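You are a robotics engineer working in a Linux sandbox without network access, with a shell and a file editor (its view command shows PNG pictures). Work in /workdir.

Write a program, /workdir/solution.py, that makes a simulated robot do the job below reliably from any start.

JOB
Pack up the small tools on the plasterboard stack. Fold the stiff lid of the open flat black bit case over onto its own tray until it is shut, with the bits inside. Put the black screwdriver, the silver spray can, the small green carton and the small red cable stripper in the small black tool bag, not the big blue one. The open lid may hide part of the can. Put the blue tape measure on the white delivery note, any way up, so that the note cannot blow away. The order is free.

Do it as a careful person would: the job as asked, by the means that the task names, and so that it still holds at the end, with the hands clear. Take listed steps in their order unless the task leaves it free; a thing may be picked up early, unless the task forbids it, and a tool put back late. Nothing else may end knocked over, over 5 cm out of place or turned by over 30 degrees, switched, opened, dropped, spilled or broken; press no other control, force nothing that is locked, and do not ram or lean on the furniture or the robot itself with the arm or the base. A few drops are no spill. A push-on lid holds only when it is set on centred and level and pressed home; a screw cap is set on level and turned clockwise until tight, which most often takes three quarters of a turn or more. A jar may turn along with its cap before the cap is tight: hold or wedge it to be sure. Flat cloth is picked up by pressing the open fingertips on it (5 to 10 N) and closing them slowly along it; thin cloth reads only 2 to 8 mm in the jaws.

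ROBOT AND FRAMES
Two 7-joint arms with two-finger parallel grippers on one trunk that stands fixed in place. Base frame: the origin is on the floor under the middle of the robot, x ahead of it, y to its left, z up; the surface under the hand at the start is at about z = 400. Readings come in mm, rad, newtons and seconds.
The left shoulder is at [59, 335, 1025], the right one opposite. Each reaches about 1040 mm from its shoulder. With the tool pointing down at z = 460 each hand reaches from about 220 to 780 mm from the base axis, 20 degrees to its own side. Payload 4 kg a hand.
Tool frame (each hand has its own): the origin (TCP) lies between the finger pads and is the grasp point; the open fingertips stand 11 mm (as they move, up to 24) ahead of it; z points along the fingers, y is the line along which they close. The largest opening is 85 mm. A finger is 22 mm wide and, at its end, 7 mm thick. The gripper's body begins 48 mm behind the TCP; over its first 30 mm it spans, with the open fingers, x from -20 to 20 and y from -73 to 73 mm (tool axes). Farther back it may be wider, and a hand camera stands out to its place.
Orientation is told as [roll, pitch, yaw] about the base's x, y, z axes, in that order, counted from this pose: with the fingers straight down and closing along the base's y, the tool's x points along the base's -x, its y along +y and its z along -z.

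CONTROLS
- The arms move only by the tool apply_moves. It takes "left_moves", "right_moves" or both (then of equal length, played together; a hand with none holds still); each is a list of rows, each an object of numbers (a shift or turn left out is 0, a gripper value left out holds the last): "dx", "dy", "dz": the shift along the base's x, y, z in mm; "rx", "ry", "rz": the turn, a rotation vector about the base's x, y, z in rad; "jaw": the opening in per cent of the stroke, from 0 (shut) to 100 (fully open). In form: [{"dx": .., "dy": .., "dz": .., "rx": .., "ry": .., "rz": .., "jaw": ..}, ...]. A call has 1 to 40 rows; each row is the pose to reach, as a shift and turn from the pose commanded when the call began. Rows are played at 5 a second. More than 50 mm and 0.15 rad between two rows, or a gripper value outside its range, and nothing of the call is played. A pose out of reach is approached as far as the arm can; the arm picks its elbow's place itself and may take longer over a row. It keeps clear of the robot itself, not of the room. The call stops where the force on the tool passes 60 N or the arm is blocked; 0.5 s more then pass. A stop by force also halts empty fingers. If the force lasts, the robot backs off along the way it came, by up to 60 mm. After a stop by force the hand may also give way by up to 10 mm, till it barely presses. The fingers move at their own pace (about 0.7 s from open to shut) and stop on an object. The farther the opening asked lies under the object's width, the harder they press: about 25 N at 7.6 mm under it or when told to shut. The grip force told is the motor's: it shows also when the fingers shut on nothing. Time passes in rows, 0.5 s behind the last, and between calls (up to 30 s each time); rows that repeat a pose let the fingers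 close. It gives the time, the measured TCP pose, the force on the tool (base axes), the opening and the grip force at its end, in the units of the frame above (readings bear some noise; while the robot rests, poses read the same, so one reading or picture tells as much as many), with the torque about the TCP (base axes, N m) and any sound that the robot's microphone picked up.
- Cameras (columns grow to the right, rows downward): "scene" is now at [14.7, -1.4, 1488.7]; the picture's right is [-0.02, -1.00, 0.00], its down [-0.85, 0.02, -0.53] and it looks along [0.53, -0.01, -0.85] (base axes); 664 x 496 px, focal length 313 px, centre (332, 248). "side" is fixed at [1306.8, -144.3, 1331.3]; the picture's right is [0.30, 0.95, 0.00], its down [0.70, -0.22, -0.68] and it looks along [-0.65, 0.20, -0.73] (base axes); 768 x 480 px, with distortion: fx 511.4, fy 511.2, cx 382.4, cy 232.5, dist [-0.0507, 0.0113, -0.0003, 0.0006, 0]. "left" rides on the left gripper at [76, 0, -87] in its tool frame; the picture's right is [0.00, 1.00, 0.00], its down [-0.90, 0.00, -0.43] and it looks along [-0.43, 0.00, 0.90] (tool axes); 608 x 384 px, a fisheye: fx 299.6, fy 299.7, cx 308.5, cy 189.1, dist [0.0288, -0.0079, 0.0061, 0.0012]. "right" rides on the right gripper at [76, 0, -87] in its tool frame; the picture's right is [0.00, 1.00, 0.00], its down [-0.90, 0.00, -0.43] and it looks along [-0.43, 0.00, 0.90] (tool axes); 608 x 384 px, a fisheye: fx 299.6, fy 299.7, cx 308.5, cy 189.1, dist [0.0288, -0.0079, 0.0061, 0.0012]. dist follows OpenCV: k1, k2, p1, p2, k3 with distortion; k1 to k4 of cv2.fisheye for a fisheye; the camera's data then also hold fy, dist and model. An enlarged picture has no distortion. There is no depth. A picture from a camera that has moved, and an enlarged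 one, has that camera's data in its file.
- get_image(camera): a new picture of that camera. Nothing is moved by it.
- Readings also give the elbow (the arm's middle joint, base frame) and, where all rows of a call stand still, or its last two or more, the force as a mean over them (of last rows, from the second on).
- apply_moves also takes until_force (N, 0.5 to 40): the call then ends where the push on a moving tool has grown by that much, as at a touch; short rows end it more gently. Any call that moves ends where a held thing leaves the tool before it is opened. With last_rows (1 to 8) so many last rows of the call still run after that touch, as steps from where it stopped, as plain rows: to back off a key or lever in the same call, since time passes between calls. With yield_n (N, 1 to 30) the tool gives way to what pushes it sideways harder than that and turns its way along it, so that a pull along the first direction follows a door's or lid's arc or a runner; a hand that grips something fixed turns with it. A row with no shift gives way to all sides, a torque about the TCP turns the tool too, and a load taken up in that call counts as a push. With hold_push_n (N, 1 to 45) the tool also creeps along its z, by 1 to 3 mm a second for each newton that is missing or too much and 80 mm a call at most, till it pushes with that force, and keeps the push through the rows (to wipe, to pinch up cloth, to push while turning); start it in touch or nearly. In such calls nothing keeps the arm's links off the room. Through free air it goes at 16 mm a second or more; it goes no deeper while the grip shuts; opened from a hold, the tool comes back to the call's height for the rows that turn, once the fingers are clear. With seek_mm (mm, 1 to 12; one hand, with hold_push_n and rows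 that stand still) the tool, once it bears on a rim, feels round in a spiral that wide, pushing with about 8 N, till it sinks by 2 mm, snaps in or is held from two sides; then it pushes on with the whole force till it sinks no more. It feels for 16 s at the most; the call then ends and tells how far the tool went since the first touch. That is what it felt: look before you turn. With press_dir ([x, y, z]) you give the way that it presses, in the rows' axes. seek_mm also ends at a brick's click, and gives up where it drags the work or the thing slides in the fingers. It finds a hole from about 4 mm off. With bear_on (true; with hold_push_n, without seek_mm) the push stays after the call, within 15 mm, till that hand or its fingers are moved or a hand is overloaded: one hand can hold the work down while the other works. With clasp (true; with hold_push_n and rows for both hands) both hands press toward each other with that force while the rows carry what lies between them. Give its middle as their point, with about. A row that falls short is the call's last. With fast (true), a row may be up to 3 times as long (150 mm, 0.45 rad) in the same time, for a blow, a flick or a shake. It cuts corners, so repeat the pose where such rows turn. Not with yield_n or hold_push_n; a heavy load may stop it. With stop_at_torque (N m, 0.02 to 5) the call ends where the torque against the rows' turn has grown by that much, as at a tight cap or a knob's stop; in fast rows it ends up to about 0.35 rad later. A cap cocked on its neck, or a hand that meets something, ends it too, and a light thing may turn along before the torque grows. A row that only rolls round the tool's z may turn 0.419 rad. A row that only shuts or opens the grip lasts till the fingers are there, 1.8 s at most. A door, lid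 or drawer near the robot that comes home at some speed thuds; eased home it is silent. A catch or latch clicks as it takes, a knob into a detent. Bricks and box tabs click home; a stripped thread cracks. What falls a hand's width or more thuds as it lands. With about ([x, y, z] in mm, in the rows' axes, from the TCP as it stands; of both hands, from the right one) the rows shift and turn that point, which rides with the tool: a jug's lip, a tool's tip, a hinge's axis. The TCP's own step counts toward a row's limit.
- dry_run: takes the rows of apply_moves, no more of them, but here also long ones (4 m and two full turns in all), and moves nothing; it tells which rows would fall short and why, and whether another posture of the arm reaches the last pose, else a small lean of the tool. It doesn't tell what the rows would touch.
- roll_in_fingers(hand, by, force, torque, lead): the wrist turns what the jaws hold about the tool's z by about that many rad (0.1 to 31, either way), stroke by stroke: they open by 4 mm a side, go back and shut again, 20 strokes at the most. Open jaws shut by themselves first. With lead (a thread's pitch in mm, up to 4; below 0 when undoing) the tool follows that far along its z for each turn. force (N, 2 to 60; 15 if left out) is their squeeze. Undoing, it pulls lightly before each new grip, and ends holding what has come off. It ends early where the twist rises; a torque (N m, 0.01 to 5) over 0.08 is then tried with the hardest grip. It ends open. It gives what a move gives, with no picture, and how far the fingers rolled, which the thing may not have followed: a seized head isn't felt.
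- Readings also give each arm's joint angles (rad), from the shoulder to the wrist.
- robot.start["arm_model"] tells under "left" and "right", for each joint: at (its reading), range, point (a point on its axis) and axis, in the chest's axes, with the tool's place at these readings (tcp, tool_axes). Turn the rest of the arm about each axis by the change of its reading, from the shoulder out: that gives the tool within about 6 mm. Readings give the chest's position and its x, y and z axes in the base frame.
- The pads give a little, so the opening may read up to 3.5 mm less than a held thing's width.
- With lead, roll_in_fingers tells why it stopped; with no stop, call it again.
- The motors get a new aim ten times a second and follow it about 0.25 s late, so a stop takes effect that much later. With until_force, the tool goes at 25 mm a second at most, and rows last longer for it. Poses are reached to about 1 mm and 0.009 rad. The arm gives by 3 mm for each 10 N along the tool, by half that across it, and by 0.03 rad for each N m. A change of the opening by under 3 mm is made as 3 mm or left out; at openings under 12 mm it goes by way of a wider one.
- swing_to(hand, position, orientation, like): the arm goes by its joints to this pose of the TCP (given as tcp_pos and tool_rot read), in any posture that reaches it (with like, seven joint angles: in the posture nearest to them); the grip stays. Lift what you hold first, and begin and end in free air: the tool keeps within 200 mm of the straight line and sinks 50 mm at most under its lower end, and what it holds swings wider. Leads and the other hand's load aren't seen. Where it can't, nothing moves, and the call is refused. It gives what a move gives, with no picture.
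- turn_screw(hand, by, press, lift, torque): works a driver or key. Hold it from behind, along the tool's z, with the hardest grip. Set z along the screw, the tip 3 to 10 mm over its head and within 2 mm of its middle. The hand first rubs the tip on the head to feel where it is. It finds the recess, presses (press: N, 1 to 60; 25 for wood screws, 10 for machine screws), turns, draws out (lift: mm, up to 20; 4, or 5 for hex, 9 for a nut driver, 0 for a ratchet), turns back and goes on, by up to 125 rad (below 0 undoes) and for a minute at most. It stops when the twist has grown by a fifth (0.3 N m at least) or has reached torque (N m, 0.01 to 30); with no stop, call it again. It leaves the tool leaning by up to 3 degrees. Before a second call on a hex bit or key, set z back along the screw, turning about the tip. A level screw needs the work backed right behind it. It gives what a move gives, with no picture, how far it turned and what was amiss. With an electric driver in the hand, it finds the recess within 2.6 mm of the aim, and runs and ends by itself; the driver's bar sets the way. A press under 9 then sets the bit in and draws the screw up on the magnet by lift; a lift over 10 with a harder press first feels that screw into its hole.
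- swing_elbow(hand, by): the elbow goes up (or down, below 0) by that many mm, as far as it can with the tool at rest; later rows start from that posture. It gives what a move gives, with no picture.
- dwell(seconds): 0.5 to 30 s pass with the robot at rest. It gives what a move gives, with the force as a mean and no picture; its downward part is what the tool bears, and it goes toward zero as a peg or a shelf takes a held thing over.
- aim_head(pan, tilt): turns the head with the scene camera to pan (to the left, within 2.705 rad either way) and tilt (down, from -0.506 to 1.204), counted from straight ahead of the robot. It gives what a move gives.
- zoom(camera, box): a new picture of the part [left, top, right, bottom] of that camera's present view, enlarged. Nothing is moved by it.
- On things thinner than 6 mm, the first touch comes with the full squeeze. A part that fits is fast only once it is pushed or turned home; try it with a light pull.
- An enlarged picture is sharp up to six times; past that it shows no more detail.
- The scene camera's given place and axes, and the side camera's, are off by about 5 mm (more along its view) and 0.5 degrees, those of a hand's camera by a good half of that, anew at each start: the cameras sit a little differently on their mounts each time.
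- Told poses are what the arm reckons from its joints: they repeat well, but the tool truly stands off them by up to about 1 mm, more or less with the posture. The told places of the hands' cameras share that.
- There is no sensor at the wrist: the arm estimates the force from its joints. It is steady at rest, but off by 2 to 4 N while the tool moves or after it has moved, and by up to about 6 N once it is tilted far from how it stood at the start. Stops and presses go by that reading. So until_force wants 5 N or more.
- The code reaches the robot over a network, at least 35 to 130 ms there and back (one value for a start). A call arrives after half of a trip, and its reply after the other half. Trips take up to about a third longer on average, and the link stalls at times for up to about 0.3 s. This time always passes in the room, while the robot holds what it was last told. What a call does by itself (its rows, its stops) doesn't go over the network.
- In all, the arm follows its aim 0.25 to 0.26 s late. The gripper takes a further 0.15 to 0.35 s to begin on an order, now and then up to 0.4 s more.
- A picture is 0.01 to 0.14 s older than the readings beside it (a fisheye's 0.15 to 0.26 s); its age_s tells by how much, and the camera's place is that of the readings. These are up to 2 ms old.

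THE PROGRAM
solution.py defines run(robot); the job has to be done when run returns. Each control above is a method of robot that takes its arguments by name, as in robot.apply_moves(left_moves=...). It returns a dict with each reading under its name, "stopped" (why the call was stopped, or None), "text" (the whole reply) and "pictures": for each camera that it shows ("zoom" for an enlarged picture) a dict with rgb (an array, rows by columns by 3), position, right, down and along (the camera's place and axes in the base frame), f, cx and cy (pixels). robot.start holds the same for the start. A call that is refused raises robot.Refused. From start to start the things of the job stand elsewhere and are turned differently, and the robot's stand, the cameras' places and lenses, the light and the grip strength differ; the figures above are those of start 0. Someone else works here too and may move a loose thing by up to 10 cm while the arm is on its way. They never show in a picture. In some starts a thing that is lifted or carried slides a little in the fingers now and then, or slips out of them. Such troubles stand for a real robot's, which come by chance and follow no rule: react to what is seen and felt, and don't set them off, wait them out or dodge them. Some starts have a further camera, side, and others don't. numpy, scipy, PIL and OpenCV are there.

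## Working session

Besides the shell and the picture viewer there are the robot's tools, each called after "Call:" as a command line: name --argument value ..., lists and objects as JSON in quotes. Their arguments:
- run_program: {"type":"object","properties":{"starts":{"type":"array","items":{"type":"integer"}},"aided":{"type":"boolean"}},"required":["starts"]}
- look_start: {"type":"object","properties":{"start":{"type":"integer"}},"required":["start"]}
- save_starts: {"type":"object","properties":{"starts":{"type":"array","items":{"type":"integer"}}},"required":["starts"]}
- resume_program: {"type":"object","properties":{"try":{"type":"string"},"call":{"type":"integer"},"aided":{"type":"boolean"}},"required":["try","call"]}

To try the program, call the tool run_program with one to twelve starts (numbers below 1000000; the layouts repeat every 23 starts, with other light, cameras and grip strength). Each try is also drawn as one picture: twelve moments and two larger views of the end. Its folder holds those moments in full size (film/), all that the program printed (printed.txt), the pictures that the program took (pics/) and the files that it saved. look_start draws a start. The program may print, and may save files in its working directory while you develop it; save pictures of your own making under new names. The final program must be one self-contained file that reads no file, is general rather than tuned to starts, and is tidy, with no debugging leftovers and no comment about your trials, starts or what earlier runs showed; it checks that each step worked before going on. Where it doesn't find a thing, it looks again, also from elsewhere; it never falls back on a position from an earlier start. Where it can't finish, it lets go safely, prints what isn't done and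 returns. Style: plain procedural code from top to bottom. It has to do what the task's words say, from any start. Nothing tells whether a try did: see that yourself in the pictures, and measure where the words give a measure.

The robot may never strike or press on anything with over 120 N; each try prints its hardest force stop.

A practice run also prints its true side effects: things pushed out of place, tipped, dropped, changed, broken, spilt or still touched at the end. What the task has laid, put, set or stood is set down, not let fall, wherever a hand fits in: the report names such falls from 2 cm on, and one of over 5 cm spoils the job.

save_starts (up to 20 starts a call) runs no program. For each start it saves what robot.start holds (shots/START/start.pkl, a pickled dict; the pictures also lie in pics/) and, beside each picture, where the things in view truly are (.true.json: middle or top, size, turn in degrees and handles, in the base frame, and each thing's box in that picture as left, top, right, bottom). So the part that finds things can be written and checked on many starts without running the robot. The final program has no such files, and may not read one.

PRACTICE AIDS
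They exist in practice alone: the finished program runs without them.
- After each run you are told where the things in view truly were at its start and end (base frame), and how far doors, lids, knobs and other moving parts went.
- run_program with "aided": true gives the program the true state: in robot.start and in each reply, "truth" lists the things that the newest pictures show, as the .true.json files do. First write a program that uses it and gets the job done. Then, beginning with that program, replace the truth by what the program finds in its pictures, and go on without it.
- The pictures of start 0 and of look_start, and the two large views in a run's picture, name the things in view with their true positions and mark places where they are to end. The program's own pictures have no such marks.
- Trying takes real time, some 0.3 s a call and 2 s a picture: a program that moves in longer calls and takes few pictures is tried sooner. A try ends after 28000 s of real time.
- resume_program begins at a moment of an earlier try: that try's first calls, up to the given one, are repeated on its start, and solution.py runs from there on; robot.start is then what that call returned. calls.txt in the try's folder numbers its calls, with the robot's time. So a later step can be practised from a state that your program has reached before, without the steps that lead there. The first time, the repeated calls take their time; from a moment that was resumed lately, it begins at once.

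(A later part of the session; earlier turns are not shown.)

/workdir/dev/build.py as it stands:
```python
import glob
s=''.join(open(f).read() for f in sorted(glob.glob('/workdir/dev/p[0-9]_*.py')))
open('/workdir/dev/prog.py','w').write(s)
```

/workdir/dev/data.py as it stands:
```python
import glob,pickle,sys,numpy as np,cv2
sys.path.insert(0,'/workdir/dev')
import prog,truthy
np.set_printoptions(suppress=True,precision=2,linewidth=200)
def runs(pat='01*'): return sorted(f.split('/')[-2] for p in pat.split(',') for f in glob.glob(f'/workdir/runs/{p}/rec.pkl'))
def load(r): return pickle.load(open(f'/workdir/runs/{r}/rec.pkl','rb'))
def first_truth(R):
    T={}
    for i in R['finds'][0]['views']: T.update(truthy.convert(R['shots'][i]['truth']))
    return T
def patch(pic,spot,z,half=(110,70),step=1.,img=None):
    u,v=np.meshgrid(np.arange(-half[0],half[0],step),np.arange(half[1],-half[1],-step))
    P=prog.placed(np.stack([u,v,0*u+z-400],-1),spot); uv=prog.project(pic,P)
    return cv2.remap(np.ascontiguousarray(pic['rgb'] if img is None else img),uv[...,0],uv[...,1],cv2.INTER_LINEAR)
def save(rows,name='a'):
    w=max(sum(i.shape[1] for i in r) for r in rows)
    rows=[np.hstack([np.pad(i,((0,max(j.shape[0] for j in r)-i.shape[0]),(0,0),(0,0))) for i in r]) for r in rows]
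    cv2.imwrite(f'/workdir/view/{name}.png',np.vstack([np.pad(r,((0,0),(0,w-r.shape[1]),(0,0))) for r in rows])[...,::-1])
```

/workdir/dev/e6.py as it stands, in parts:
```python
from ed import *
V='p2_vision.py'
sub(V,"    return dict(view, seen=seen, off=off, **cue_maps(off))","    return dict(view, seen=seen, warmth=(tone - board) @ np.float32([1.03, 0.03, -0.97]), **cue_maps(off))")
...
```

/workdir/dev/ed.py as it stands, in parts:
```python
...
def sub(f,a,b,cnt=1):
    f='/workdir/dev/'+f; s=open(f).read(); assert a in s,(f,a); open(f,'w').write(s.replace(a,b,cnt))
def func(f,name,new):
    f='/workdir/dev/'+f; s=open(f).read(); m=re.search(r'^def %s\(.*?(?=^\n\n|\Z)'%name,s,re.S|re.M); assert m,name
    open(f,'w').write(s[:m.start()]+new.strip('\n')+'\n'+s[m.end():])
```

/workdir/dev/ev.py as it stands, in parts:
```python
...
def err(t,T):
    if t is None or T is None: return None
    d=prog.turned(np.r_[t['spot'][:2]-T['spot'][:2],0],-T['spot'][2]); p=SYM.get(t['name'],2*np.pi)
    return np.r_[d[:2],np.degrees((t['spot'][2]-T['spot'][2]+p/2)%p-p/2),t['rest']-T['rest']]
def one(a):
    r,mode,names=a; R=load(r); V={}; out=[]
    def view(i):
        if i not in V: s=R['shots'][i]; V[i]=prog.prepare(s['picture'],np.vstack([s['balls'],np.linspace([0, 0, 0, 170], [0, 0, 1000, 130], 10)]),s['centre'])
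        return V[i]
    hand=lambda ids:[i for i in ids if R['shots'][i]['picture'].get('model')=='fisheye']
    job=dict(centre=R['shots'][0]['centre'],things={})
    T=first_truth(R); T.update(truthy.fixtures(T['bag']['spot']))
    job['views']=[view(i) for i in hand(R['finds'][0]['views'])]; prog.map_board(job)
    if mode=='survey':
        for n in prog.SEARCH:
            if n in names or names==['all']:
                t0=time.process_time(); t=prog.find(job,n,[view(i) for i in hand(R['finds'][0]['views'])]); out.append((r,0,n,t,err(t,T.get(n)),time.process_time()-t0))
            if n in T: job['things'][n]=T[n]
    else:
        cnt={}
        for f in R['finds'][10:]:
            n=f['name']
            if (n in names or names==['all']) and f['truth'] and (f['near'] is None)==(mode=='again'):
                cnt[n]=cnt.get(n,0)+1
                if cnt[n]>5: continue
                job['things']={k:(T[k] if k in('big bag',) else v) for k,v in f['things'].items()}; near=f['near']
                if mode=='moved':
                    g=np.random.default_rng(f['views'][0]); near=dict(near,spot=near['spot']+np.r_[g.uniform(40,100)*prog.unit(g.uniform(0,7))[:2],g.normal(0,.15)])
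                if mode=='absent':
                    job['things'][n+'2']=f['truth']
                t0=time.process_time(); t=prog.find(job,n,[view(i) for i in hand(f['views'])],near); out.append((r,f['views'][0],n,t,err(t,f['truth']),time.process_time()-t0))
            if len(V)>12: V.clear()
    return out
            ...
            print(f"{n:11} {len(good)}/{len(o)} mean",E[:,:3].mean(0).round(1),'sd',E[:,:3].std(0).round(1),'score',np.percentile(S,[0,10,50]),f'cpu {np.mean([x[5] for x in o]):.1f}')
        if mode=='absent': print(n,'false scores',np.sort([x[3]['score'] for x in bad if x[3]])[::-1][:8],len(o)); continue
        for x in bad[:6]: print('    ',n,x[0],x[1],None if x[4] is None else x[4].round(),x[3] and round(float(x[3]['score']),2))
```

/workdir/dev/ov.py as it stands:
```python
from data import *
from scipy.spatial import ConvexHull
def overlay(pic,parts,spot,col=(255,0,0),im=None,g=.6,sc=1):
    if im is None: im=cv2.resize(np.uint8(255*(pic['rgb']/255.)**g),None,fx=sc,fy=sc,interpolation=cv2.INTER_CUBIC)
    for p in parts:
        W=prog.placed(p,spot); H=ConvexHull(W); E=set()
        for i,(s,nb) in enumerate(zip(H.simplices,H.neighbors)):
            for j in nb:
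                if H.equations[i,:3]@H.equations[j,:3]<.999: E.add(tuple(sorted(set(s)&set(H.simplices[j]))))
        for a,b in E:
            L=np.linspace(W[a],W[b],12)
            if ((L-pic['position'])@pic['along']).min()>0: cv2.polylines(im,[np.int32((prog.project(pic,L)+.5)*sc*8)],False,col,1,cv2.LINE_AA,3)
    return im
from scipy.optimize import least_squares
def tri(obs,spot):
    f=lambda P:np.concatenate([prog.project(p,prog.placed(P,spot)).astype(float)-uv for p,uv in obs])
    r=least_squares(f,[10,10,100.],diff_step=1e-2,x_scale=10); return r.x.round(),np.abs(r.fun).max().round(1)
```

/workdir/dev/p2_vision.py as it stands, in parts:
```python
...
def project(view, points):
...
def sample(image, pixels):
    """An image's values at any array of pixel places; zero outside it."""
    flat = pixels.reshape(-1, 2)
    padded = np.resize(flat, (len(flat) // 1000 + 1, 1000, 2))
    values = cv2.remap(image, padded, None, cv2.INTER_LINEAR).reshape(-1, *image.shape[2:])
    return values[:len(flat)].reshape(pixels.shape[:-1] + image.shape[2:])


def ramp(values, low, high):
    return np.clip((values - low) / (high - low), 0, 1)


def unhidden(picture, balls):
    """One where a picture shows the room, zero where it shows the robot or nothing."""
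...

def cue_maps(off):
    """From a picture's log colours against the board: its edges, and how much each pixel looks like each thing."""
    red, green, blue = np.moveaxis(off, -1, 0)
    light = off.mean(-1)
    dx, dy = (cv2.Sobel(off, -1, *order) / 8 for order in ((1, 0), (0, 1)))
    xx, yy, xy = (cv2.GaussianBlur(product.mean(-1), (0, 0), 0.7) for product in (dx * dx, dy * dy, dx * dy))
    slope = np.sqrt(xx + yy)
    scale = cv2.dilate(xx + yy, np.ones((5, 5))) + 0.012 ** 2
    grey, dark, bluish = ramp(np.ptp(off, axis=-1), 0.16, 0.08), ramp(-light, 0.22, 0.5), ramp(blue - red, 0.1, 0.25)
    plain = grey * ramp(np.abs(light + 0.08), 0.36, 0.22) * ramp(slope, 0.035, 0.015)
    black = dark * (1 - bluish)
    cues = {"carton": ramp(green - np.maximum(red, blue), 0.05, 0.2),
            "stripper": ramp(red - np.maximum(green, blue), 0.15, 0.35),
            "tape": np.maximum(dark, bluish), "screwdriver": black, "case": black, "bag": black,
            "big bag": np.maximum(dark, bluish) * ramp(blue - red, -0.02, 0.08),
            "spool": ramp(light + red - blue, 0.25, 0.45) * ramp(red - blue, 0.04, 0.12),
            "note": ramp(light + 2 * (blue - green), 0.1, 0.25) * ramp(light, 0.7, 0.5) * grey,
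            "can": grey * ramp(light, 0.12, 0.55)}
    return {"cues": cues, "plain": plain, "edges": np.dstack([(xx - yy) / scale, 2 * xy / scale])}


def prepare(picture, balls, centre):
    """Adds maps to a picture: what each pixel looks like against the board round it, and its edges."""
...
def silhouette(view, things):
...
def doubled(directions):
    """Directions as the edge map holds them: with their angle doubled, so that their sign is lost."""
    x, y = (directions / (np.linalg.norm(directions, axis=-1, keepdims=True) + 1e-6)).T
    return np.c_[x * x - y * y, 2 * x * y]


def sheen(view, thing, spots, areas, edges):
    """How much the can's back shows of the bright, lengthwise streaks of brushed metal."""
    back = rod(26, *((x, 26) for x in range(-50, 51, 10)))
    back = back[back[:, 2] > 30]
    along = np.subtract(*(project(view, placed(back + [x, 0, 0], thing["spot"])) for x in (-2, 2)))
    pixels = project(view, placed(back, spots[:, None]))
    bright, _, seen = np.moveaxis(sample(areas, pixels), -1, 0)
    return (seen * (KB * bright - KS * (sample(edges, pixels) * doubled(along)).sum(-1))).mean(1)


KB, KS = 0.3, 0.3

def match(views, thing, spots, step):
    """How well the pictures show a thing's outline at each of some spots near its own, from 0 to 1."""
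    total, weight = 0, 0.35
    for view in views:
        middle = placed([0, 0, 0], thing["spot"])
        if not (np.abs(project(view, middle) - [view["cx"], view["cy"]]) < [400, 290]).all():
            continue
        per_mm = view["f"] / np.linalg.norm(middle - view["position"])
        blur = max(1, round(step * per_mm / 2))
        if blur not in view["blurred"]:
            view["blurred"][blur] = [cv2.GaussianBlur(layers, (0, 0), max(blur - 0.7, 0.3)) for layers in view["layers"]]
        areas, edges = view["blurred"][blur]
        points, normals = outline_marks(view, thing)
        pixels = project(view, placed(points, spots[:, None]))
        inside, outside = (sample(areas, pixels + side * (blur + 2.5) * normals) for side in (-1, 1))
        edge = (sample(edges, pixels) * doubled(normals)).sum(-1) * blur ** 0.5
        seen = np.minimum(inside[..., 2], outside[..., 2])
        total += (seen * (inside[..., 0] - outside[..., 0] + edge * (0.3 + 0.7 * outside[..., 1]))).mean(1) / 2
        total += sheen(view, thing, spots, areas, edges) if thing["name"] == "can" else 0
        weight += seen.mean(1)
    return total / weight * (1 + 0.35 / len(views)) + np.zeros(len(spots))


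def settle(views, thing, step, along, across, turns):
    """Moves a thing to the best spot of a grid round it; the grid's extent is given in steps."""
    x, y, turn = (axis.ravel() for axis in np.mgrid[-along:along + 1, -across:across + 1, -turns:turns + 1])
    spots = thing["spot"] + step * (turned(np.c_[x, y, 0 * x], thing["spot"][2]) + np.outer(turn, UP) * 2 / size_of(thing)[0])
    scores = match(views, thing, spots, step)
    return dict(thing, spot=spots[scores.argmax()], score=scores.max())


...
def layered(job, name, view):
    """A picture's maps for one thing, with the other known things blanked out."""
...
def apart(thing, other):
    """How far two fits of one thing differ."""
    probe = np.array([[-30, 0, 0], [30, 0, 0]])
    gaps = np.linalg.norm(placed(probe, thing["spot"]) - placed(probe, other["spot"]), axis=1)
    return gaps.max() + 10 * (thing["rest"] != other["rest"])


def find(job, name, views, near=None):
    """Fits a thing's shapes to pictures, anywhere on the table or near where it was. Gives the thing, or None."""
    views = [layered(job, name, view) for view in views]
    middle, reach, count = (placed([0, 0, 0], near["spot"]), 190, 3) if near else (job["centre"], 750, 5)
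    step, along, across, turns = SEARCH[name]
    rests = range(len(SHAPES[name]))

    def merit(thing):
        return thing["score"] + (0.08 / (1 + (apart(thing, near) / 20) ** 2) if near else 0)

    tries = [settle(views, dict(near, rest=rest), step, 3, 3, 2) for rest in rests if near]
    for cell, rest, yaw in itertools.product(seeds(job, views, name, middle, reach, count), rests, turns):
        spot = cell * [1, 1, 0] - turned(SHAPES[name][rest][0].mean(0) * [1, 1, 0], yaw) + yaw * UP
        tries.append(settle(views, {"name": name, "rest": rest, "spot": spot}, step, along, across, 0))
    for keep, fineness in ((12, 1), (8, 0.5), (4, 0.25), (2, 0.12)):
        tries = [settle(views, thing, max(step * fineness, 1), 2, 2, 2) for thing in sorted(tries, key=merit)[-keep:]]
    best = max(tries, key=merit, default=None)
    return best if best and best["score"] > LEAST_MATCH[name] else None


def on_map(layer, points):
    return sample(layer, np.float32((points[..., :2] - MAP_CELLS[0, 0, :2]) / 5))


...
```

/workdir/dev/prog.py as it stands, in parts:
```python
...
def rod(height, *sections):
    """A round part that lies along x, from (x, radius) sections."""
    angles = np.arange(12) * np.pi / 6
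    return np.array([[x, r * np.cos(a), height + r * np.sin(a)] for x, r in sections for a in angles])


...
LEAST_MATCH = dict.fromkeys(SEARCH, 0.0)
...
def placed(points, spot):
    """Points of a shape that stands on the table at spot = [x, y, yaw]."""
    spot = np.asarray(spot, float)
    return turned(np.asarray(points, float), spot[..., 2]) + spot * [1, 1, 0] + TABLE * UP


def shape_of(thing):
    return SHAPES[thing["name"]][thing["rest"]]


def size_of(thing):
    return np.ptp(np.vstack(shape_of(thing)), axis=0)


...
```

```bash
cd /workdir/dev; cp p2_vision.py old/p2_vision_b.py; cat > e7.py <<'E'
from ed import *
V='p2_vision.py'
func(V,'cue_maps','''def gradients(image):
    """The squares and the product of an image's slopes across and down, smoothed a little."""
    dx, dy = (cv2.Sobel(image, -1, *order) / 8 for order in ((1, 0), (0, 1)))
    return [cv2.GaussianBlur(product.mean(-1), (0, 0), 0.7) for product in (dx * dx, dy * dy, dx * dy)]


def cue_maps(off):
    """From a picture's log colours against the board: its sharp edges, and how much each pixel looks like each thing."""
    red, green, blue = np.moveaxis(off, -1, 0)
    light, slope = off.mean(-1), np.sqrt(sum(gradients(off)[:2]))
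    xx, yy, xy = gradients(off - HP * cv2.GaussianBlur(off, (0, 0), 3))
    scale = cv2.dilate(xx + yy, np.ones((5, 5))) + 0.012 ** 2
    grey, dark, bluish = ramp(np.ptp(off, axis=-1), 0.16, 0.08), ramp(-light, 0.22, 0.5), ramp(blue - red, 0.1, 0.25)
    plain = grey * ramp(np.abs(light + 0.08), 0.36, 0.22) * ramp(slope, 0.035, 0.015)
    black = dark * (1 - bluish)
    cues = {"carton": ramp(green - np.maximum(red, blue), 0.05, 0.2),
            "stripper": ramp(red - np.maximum(green, blue), 0.15, 0.35),
            "tape": np.maximum(dark, bluish), "screwdriver": black, "case": black, "bag": black,
            "big bag": np.maximum(dark, bluish) * ramp(blue - red, -0.02, 0.08),
            "spool": ramp(light + red - blue, 0.25, 0.45) * ramp(red - blue, 0.04, 0.12),
            "note": ramp(light + 2 * (blue - green), 0.1, 0.25) * ramp(light, 0.7, 0.5) * grey,
            "can": grey * ramp(light, 0.25, 0.75)}
    return {"cues": cues, "plain": plain, "edges": np.dstack([(xx - yy) / scale, 2 * xy / scale])}
''')
func(V,'sheen','''def sheen(view, thing, spots, areas, edges):
    """The marks of the bare metal can: highlights and lengthwise streaks on its back, and a step at its neck."""
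    back = rod(26, *((x, 26) for x in range(-50, 51, 10)))
    back, neck = back[back[:, 2] > 30], np.array([[55, y, 35] for y in range(-8, 9, 4)])
    marks = np.vstack([back, neck])
    along = np.subtract(*(project(view, placed(marks + [x, 0, 0], thing["spot"])) for x in (-2, 2)))
    pixels = project(view, placed(marks, spots[:, None]))
    bright, _, seen = np.moveaxis(sample(areas, pixels), -1, 0)
    crosswise = seen * (sample(edges, pixels) * doubled(along)).sum(-1)
    return (0.15 * seen * bright - 0.3 * crosswise)[:, :len(back)].mean(1) + 0.1 * crosswise[:, len(back):].mean(1)
''')
sub(V,"KB, KS = 0.3, 0.3","HP = 1")
sub(V,"""        total += (seen * (inside[..., 0] - outside[..., 0] + edge * (0.3 + 0.7 * outside[..., 1]))).mean(1) / 2
        total += sheen(view, thing, spots, areas, edges) if thing["name"] == "can" else 0
""","""        total += (seen * (edge * (0.3 + 0.7 * outside[..., 1]) - outside[..., 0])).mean(1) / 2
        total += sheen(view, thing, spots, areas, edges) if thing["name"] == "can" else (seen * inside[..., 0]).mean(1) / 2
""")
sub(V,"""    best = max(tries, key=merit, default=None)
    return best if best and best["score"] > LEAST_MATCH[name] else None
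""","""    return max((thing for thing in tries if thing["score"] > LEAST_MATCH[name]), key=merit, default=None)
""")
sub(V,"""        return thing["score"] + (0.08 / (1 + (apart(thing, near) / 20) ** 2) if near else 0)
""","""        stays = 0.08 / (1 + (apart(thing, near) / 20) ** 2) if near else 0
        return thing["score"] + stays - (on_map(job["off board"], thing["spot"]) > 10 + size_of(thing)[0] / 3)
""")
sub(V,"""    return max((thing for thing in tries if thing["score"] > LEAST_MATCH[name]), key=merit, default=None)
""","""    return max((thing for thing in tries if min(thing["score"], merit(thing)) > LEAST_MATCH[name]), key=merit, default=None)
""")
E
cat ed.py; python3 e7.py; python3 build.py; for X in HP=1 HP=0; do echo == $X; X=$X python3 ev.py survey all '01[123]*';  X=$X python3 ev.py near all '01[123]*'; done 2>&1 | cut -c1-150
```

```text
import re
def sub(f,a,b,cnt=1):
    f='/workdir/dev/'+f; s=open(f).read(); assert a in s,(f,a); open(f,'w').write(s.replace(a,b,cnt))
def func(f,name,new):
    f='/workdir/dev/'+f; s=open(f).read(); m=re.search(r'^def %s\(.*?(?=^\n\n|\Z)'%name,s,re.S|re.M); assert m,name
    open(f,'w').write(s[:m.start()]+new.strip('\n')+'\n'+s[m.end():])
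== HP=1
bag         16/16 mean [ 3.5  0.6 -1.5] sd [3.2 3.  1.4] score [0.34 0.34 0.36] cpu 1.7
big bag     16/16 mean [-2.6 -3.7 -0.8] sd [3.1 6.  2. ] score [0.27 0.29 0.32] cpu 0.9
spool       10/16 mean [3.1 4.7 0. ] sd [1.6 1.6 0. ] score [0.16 0.16 0.21] cpu 0.2
     spool 011_start11 0 [-1.  9. -0.  0.] 0.3
     spool 011_start13 0 [10.  4.  0.  0.] 0.18
     spool 011_start14 0 [5. 9. 0. 0.] 0.24
     spool 011_start16 0 [ -5. -50.  -0.   0.] 0.04
     spool 012_start13 0 [11.  3.  0.  0.] 0.16
     spool 013_start13 0 [11.  3.  0.  0.] 0.15
case        16/16 mean [ 1.4 -1.8  0.7] sd [2.6 1.8 0.8] score [0.45 0.46 0.51] cpu 3.7
note        15/16 mean [ 2.7  0.2 -0. ] sd [2.5 2.8 0.5] score [0.6  0.62 0.67] cpu 0.5
     note 011_start16 0 [0. 7. 0. 0.] 0.55
carton      12/16 mean [-1.2 -0.3  0.1] sd [2.3 3.4 0.8] score [0.47 0.49 0.54] cpu 0.5
     carton 011_start16 0 [-4. -3. -1.  1.] 0.39
     carton 012_start15 0 [-17.   2. -82.   2.] 0.36
     carton 012_start19 0 [5. 1. 0. 1.] 0.56
     carton 013_start2 0 [ -7.  -2. -89.   2.] 0.41
stripper    16/16 mean [ 0.9  1.5 -0.6] sd [2.9 1.6 1.6] score [0.44 0.49 0.54] cpu 0.3
tape        16/16 mean [-0.5  0.1 -0.5] sd [2.9 3.3 1. ] score [0.32 0.45 0.54] cpu 0.6
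screwdriver 15/16 mean [1.  1.4 0.1] sd [1.7 2.8 0.9] score [0.26 0.29 0.34] cpu 1.0
     screwdriver 011_start15 0 [-110.    3. -178.    0.] 0.25
can         11/16 mean [-1.8 -1.9 -2.9] sd [2.3 2.9 3.5] score [0.16 0.17 0.21] cpu 1.0
     can 011_start12 0 [ 0. -8.  5.  0.] 0.21
     can 011_start13 0 [-2.  8. -7.  0.] 0.18
     can 011_start14 0 [-5.  0. -9.  0.] 0.2
     can 012_start13 0 [-6.  7. -4.  0.] 0.21
     can 013_start13 0 [-6.  7. -4.  0.] 0.19
bag         11/63 mean [ 3.7  1.3 -3. ] sd [5.1 3.6 3.4] score [0.18 0.22 0.27] cpu 0.3
     bag 011_start11 17 [-8. -7.  1.  0.] 0.23
     bag 011_start11 35 [ 8. 10. -5.  0.] 0.25
     bag 011_start11 41 [-56.  -9.  -2.   0.] 0.22
     bag 011_start11 44 [ 8. 11. -5.  0.] 0.26
     bag 011_start12 17 [ 3. 16. -6.  0.] 0.27
     bag 011_start12 20 [78.  1.  1.  0.] 0.19
case        52/56 mean [ 0.1 -1.7  0.2] sd [2.7 2.5 0.6] score [0.3 0.4 0.5] cpu 0.7
     case 011_start13 10 [  0.   1. 179.   0.] 0.46
     case 011_start14 10 [   1.   -4. -180.    0.] 0.5
     case 011_start17 10 [  1.   1. 180.   0.] 0.47
     case 013_start21 10 [-9. -2. -0.  0.] 0.42
note        17/17 mean [ 2.3  0.7 -0.2] sd [2.  1.8 0.4] score [0.56 0.64 0.73] cpu 0.2
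carton      50/51 mean [ 0.3  0.2 -0. ] sd [1.9 1.8 1. ] score [0.19 0.56 0.64] cpu 0.3
     carton 011_start13 101 [ 2. -0.  0.  2.] 0.45
stripper    43/44 mean [ 1.5  0.9 -0. ] sd [2.6 2.1 1. ] score [0.37 0.44 0.57] cpu 0.2
     stripper 012_start13 22 [-19. -27.  -3.   0.] 0.46
tape        52/54 mean [-1.2  1.  -0.5] sd [2.9 2.3 1.9] score [0.24 0.36 0.42] cpu 0.2
     tape 011_start15 13 [-2.  6. -9.  0.] 0.32
     tape 011_start15 15 [ -2.   6. -10.   0.] 0.32
screwdriver 34/34 mean [ 0.8  0.9 -0. ] sd [2.4 1.7 1.3] score [0.25 0.27 0.37] cpu 0.3
can         68/68 mean [ 0.2 -0.5 -0.1] sd [2.4 2.3 1.6] score [0.11 0.17 0.22] cpu 0.3
== HP=0
bag         16/16 mean [ 2.9  0.9 -1.2] sd [3.8 3.  1.2] score [0.33 0.34 0.36] cpu 1.8
big bag     16/16 mean [-2.3 -2.8 -0.8] sd [2.9 6.2 1.9] score [0.28 0.3  0.32] cpu 0.9
spool       10/16 mean [3.2 4.7 0. ] sd [2.  1.6 0. ] score [0.17 0.19 0.24] cpu 0.2
     spool 011_start11 0 [-1. 10.  0.  0.] 0.32
     spool 011_start13 0 [ 9.  5. -0.  0.] 0.2
     spool 011_start14 0 [ 6.  8. -0.  0.] 0.25
     spool 011_start16 0 [ -5. -49.   0.   0.] 0.04
     spool 012_start13 0 [11.  4.  0.  0.] 0.18
     spool 013_start13 0 [10.  3.  0.  0.] 0.17
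case        16/16 mean [ 1.4 -1.7  0.7] sd [2.6 1.7 0.6] score [0.46 0.47 0.53] cpu 3.8
note        15/16 mean [ 3.   0.2 -0.1] sd [1.9 2.7 0.6] score [0.63 0.66 0.71] cpu 0.5
     note 011_start16 0 [0. 7. 0. 0.] 0.57
carton      12/16 mean [-1.2 -0.4  0.5] sd [2.4 3.3 0.8] score [0.49 0.51 0.57] cpu 0.5
     carton 011_start16 0 [-5. -2.  1.  1.] 0.42
     carton 012_start15 0 [-16.   2. -82.   2.] 0.38
     carton 012_start19 0 [5. 2. 1. 1.] 0.58
     carton 013_start2 0 [-10.  -3. -89.   2.] 0.41
stripper    16/16 mean [ 1.1  1.4 -0.3] sd [2.8 1.4 1.3] score [0.45 0.5  0.57] cpu 0.3
tape        16/16 mean [-0.6 -0.  -0.8] sd [2.9 3.4 0.9] score [0.34 0.46 0.56] cpu 0.6
screwdriver 15/16 mean [1.1 1.3 0.1] sd [1.7 2.8 1. ] score [0.28 0.3  0.36] cpu 1.0
     screwdriver 011_start15 0 [3. 7. 2. 0.] 0.26
can         15/16 mean [-2.9 -0.5 -2.2] sd [1.9 4.  4.2] score [0.19 0.21 0.24] cpu 1.0
     can 012_start19 0 [-9.  0. -5.  0.] 0.17
bag         14/63 mean [ 2.6  1.2 -1.8] sd [4.8 3.5 3.5] score [0.21 0.21 0.25] cpu 0.3
     bag 011_start11 17 [-8. -7.  1.  0.] 0.24
     bag 011_start11 35 [ 8. 10. -5.  0.] 0.25
     bag 011_start11 41 [-44.  -9.  -2.   0.] 0.24
     bag 011_start11 44 [ 8. 11. -5.  0.] 0.27
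     bag 011_start12 17 [ 3. 15. -6.  0.] 0.27
     bag 011_start12 26 [-47.  -6.  -1.   0.] 0.25
case        49/56 mean [ 0.4 -1.5  0.1] sd [2.4 2.2 0.5] score [0.37 0.42 0.53] cpu 0.7
     case 011_start11 10 [-5. -9. -1. -1.] 0.44
     case 011_start13 10 [-10.   2.  -0.   0.] 0.44
     case 011_start14 10 [   1.   -2. -180.    0.] 0.49
     case 011_start16 10 [ 10.  -4. 180.   0.] 0.51
     case 011_start17 10 [-9. -4. -0. -1.] 0.49
     case 013_start2 7 [-41. -31. -23.   5.] 0.32
note        17/17 mean [ 2.4  0.7 -0.2] sd [1.9 1.8 0.4] score [0.59 0.69 0.77] cpu 0.2
carton      51/51 mean [ 0.3  0.2 -0. ] sd [2.2 1.9 1.3] score [0.21 0.51 0.68] cpu 0.3
stripper    43/44 mean [1.7 0.9 0.2] sd [2.7 2.2 1. ] score [0.34 0.49 0.6 ] cpu 0.2
     stripper 012_start13 22 [-17. -27.  -4.   0.] 0.47
tape        52/54 mean [-1.1  1.2 -0.5] sd [2.9 2.3 1.8] score [0.24 0.38 0.43] cpu 0.2
     tape 011_start15 13 [-2.  6. -9.  0.] 0.33
     tape 011_start15 15 [ -2.   6. -10.   0.] 0.33
screwdriver 32/34 mean [ 0.6  1.3 -0.2] sd [2.9 2.1 1.7] score [0.26 0.29 0.38] cpu 0.3
     screwdriver 012_start13 16 [ 1.  8. -1.  0.] 0.29
     screwdriver 012_start13 18 [-0.  8. -1.  0.] 0.3
can         65/68 mean [-0.1 -0.1  0.3] sd [2.3 2.7 1.3] score [0.16 0.23 0.27] cpu 0.3
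     can 011_start16 24 [ 5. -7.  2.  0.] 0.28
     can 013_start13 32 [-2. 10.  3.  0.] 0.23
     can 013_start13 33 [3. 9. 0. 0.] 0.19
```

```bash
cd /workdir/dev; python3 - <<'E'
from ed import *
sub('p2_vision.py',"HP * cv2","cv2"); sub('p2_vision.py',"HP = 1\n\n\n","")
E
python3 build.py; cat > k3.py <<'E'
from data import *
from ov import *
r='011_start14'; R=load(r); T=first_truth(R)
f=[f for f in R['finds'] if f['views']==[10]][0]; s=R['shots'][10]; v=prog.prepare(s['picture'],s['balls'],s['centre'])
print(f['near'],f['truth']['spot'],f['truth']['rest'])
job=dict(things=f['things']); V=[prog.layered(job,'case',v)]
ims=[]
for yaw in(0,np.pi):
    t=dict(name='case',rest=6,spot=f['truth']['spot']+[0,0,yaw])
    for st in(5,2.5,1.2): t=prog.settle(V,t,st,2,2,2)
    print(t); ims.append(overlay(v,prog.shape_of(t),t['spot']))
save([ims])
E
python3 k3.py
```

```text
{'name': 'case', 'rest': 0, 'spot': array([ 603.18, -115.05,    2.14])} [ 603.78 -113.31    2.15] 6
{'name': 'case', 'rest': 6, 'spot': array([ 608.88, -114.45,    2.15]), 'score': np.float64(0.4374610483646393)}
{'name': 'case', 'rest': 6, 'spot': array([ 606.14, -110.27,    5.29]), 'score': np.float64(0.49784141778945923)}
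```

View /workdir/view/a.png

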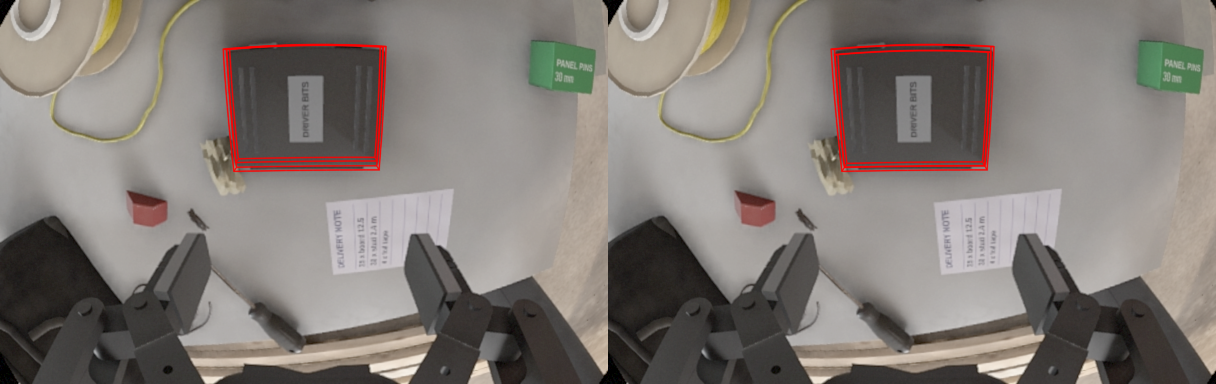

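```bash
cd /workdir/dev; python3 - <<'E'
from ed import *
sub('p2_vision.py','''        return thing["score"] + stays - (on_map(job["off board"], thing["spot"]) > 10 + size_of(thing)[0] / 3)
''','''        swapped = name == "case" and near is not None and np.cos(thing["spot"][2] - near["spot"][2]) < 0
        return thing["score"] + stays - (swapped or on_map(job["off board"], thing["spot"]) > 10 + size_of(thing)[0] / 3)
''')
s=open('ev.py').read()
s=s.replace("""                if mode=='absent':
                    job['things'][n+'2']=f['truth']
                t0=time.process_time(); t=prog.find(job,n,[view(i) for i in hand(f['views'])],near);""","""                VV=[view(i) for i in hand(f['views'])]
                if mode=='absent': VV=[hide(v,f['truth']) for v in VV]
                t0=time.process_time(); t=prog.find(job,n,VV,near);""")
s=s.replace("def one(a):","""def hide(v,t): return dict(v,seen=v['seen']*(1-cv2.dilate(prog.silhouette(v,[t]),np.ones((25,25)))))
def one(a):""")
s=s.replace("    if mode=='survey':\n","""    if mode=='absent0':
        for n in list(prog.SEARCH)[3:]:
            if n in T and (n in names or names==['all']):
                job['things']={k:v for k,v in T.items() if k!=n}
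                t=prog.find(job,n,[hide(v,T[n]) for v in job['views']]); out.append((r,0,n,t,err(t,T.get(n)),0))
    elif mode=='survey':
""")
s=s.replace("if mode=='absent': print","if mode[:6]=='absent': print")
s=s.replace("if (n in names or names==['all']) and f['truth']","if (n in names or names==['all']) and n!='bag' and f['truth']")
open('ev.py','w').write(s)
E
python3 build.py; python3 ev.py absent0 all '01[123]*'; cp /tmp/ev.pkl /tmp/ab0.pkl; python3 ev.py absent all '01[123]*'; cp /tmp/ev.pkl /tmp/ab.pkl;  python3 ev.py moved all '01[123]*'
```

```text
case false scores [0.41 0.36 0.34 0.34 0.33 0.33 0.31 0.27] 16
note false scores [0.23 0.22 0.22 0.2  0.19 0.19 0.19 0.18] 16
carton false scores [] 16
stripper false scores [0.01] 16
tape false scores [0.4  0.38 0.37 0.36 0.35 0.34 0.33 0.31] 16
screwdriver false scores [0.34 0.33 0.32 0.32 0.31 0.28 0.28 0.26] 16
can false scores [0.2  0.17 0.17 0.16 0.15 0.13 0.13 0.1 ] 16
case false scores [0.37 0.26 0.23 0.23 0.23 0.21 0.2  0.19] 56
note false scores [0.31 0.05 0.04 0.04 0.04 0.03 0.03 0.03] 17
carton      1/51 mean [8.7 1.5 7.4] sd [0. 0. 0.] score [0.03 0.03 0.03] cpu 0.0
carton false scores [0.09 0.08 0.08 0.06 0.06 0.05 0.05 0.05] 51
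stripper false scores [0.45 0.08 0.05 0.05 0.05 0.05 0.05 0.04] 44
tape false scores [0.41 0.4  0.39 0.38 0.36 0.36 0.32 0.31] 54
screwdriver false scores [0.36 0.3  0.29 0.29 0.28 0.28 0.27 0.27] 34
can false scores [0.19 0.19 0.14 0.13 0.11 0.08 0.07 0.07] 68
case        51/56 mean [ 0.1 -1.4  0.2] sd [3.1 2.6 0.6] score [0.36 0.41 0.5 ] cpu 0.5
     case 011_start17 10 [-9. -3. -0. -1.] 0.42
     case 012_start15 7 [-20. 127.  -0.   6.] 0.37
     case 013_start13 10 [-13.  -3.  -8.   1.] 0.25
     case 013_start2 6 [-15.  -2. -93.   4.] 0.4
     case 013_start2 7 [-39. -30. -20.   5.] 0.29
note        17/17 mean [ 2.2  0.8 -0.1] sd [1.9 1.9 0.4] score [0.57 0.62 0.72] cpu 0.1
carton      46/51 mean [ 0.3  0.1 -0. ] sd [2.  1.7 0.7] score [0.5  0.59 0.65] cpu 0.1
     carton 011_start12 28 [9. 1. 2. 2.] 0.44
     carton 011_start13 101 [ 1. -0. -1.  2.] 0.46
     carton 011_start16 28 [-16.   4. -90.   2.] 0.43
     carton 011_start16 29 [ 33.  57. -30.   2.] 0.03
     carton 011_start17 29 [-3. -1. -0.  1.] 0.39
stripper    43/44 mean [ 1.6  1.  -0.2] sd [2.8 2.2 1.1] score [0.35 0.46 0.59] cpu 0.1
     stripper 012_start13 22 [-19. -27.  -4.   0.] 0.46
tape        51/54 mean [-1.1  1.  -0.5] sd [3.  2.4 1.8] score [0.29 0.37 0.43] cpu 0.1
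     tape 011_start15 13 [24.  2. -7.  0.] 0.26
     tape 011_start15 15 [ -2.   7. -11.   0.] 0.32
     tape 011_start15 16 [21.  2. -8.  0.] 0.18
screwdriver 34/34 mean [ 0.7  0.9 -0. ] sd [2.6 1.8 1.4] score [0.25 0.27 0.36] cpu 0.2
can         63/68 mean [-0.  -0.5 -0.1] sd [2.3 2.2 1.5] score [0.12 0.19 0.22] cpu 0.2
     can 011_start11 40 [ 108.  268. -143.    0.] 0.44
     can 011_start14 26 [ -13.   -6. -179.    0.] 0.19
     can 012_start20 26 [ -14.   -1. -178.    0.] 0.2
     can 013_start13 33 [ -16.    1. -175.    0.] 0.18
     can 013_start22 27 [-11.  -2. 177.   0.] 0.18
```

```bash
cd /workdir/dev; cp /tmp/ev.pkl /tmp/mv.pkl; cat > k4.py <<'E'
"k4.py pkl names n : worst false fits"
from data import *
from ov import *
O=pickle.load(open(sys.argv[1],'rb')); rows=[]; RR={}
bad=lambda x:x[4] is None or (np.abs(x[4][:3])>[9,7,8]).any() or x[4][3]
for n in sys.argv[2].split(','):
    o=sorted([x for x in O if x[2]==n and x[3] and bad(x)],key=lambda x:-x[3]['score'])[:int(sys.argv[3])]; row=[]
    for x in o:
        R=RR.get(x[0]) or RR.setdefault(x[0],load(x[0]))
        ids=[x[1]] if x[1] else [i for i in R['finds'][0]['views'] if R['shots'][i]['picture'].get('model')=='fisheye']
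        V=[dict(R['shots'][i]['picture'],seen=prog.unhidden(R['shots'][i]['picture'],R['shots'][i]['balls'])) for i in ids]
        c=prog.placed([0,0,10],x[3]['spot']); v=max(V,key=lambda v:prog.sample(v['seen'],prog.project(v,c)[None])[0]*1000-np.linalg.norm(v['position']-c))
        im=overlay(v,prog.shape_of(x[3]),x[3]['spot']); u,w=np.clip(prog.project(v,c).astype(int),0,[607,383])
        im=np.pad(im,((100,100),(100,100),(0,0)))[w:w+200,u:u+200].copy(); cv2.putText(im,f"{x[0][:3]}.{x[0][9:]} {x[1]} {x[3]['score']:.2f}",(5,12),0,.45,(255,255,0)); row.append(im)
    rows+=[row[i:i+8] for i in range(0,len(row),8)]
save(rows,sys.argv[4] if len(sys.argv)>4 else 'a')
E
python3 k4.py /tmp/ab0.pkl case,tape,screwdriver,can 8 a; python3 k4.py /tmp/ab.pkl case,tape,screwdriver,can 8 b; python3 k4.py /tmp/mv.pkl case,tape,carton,can 8 c
```

```text
(no output)
```

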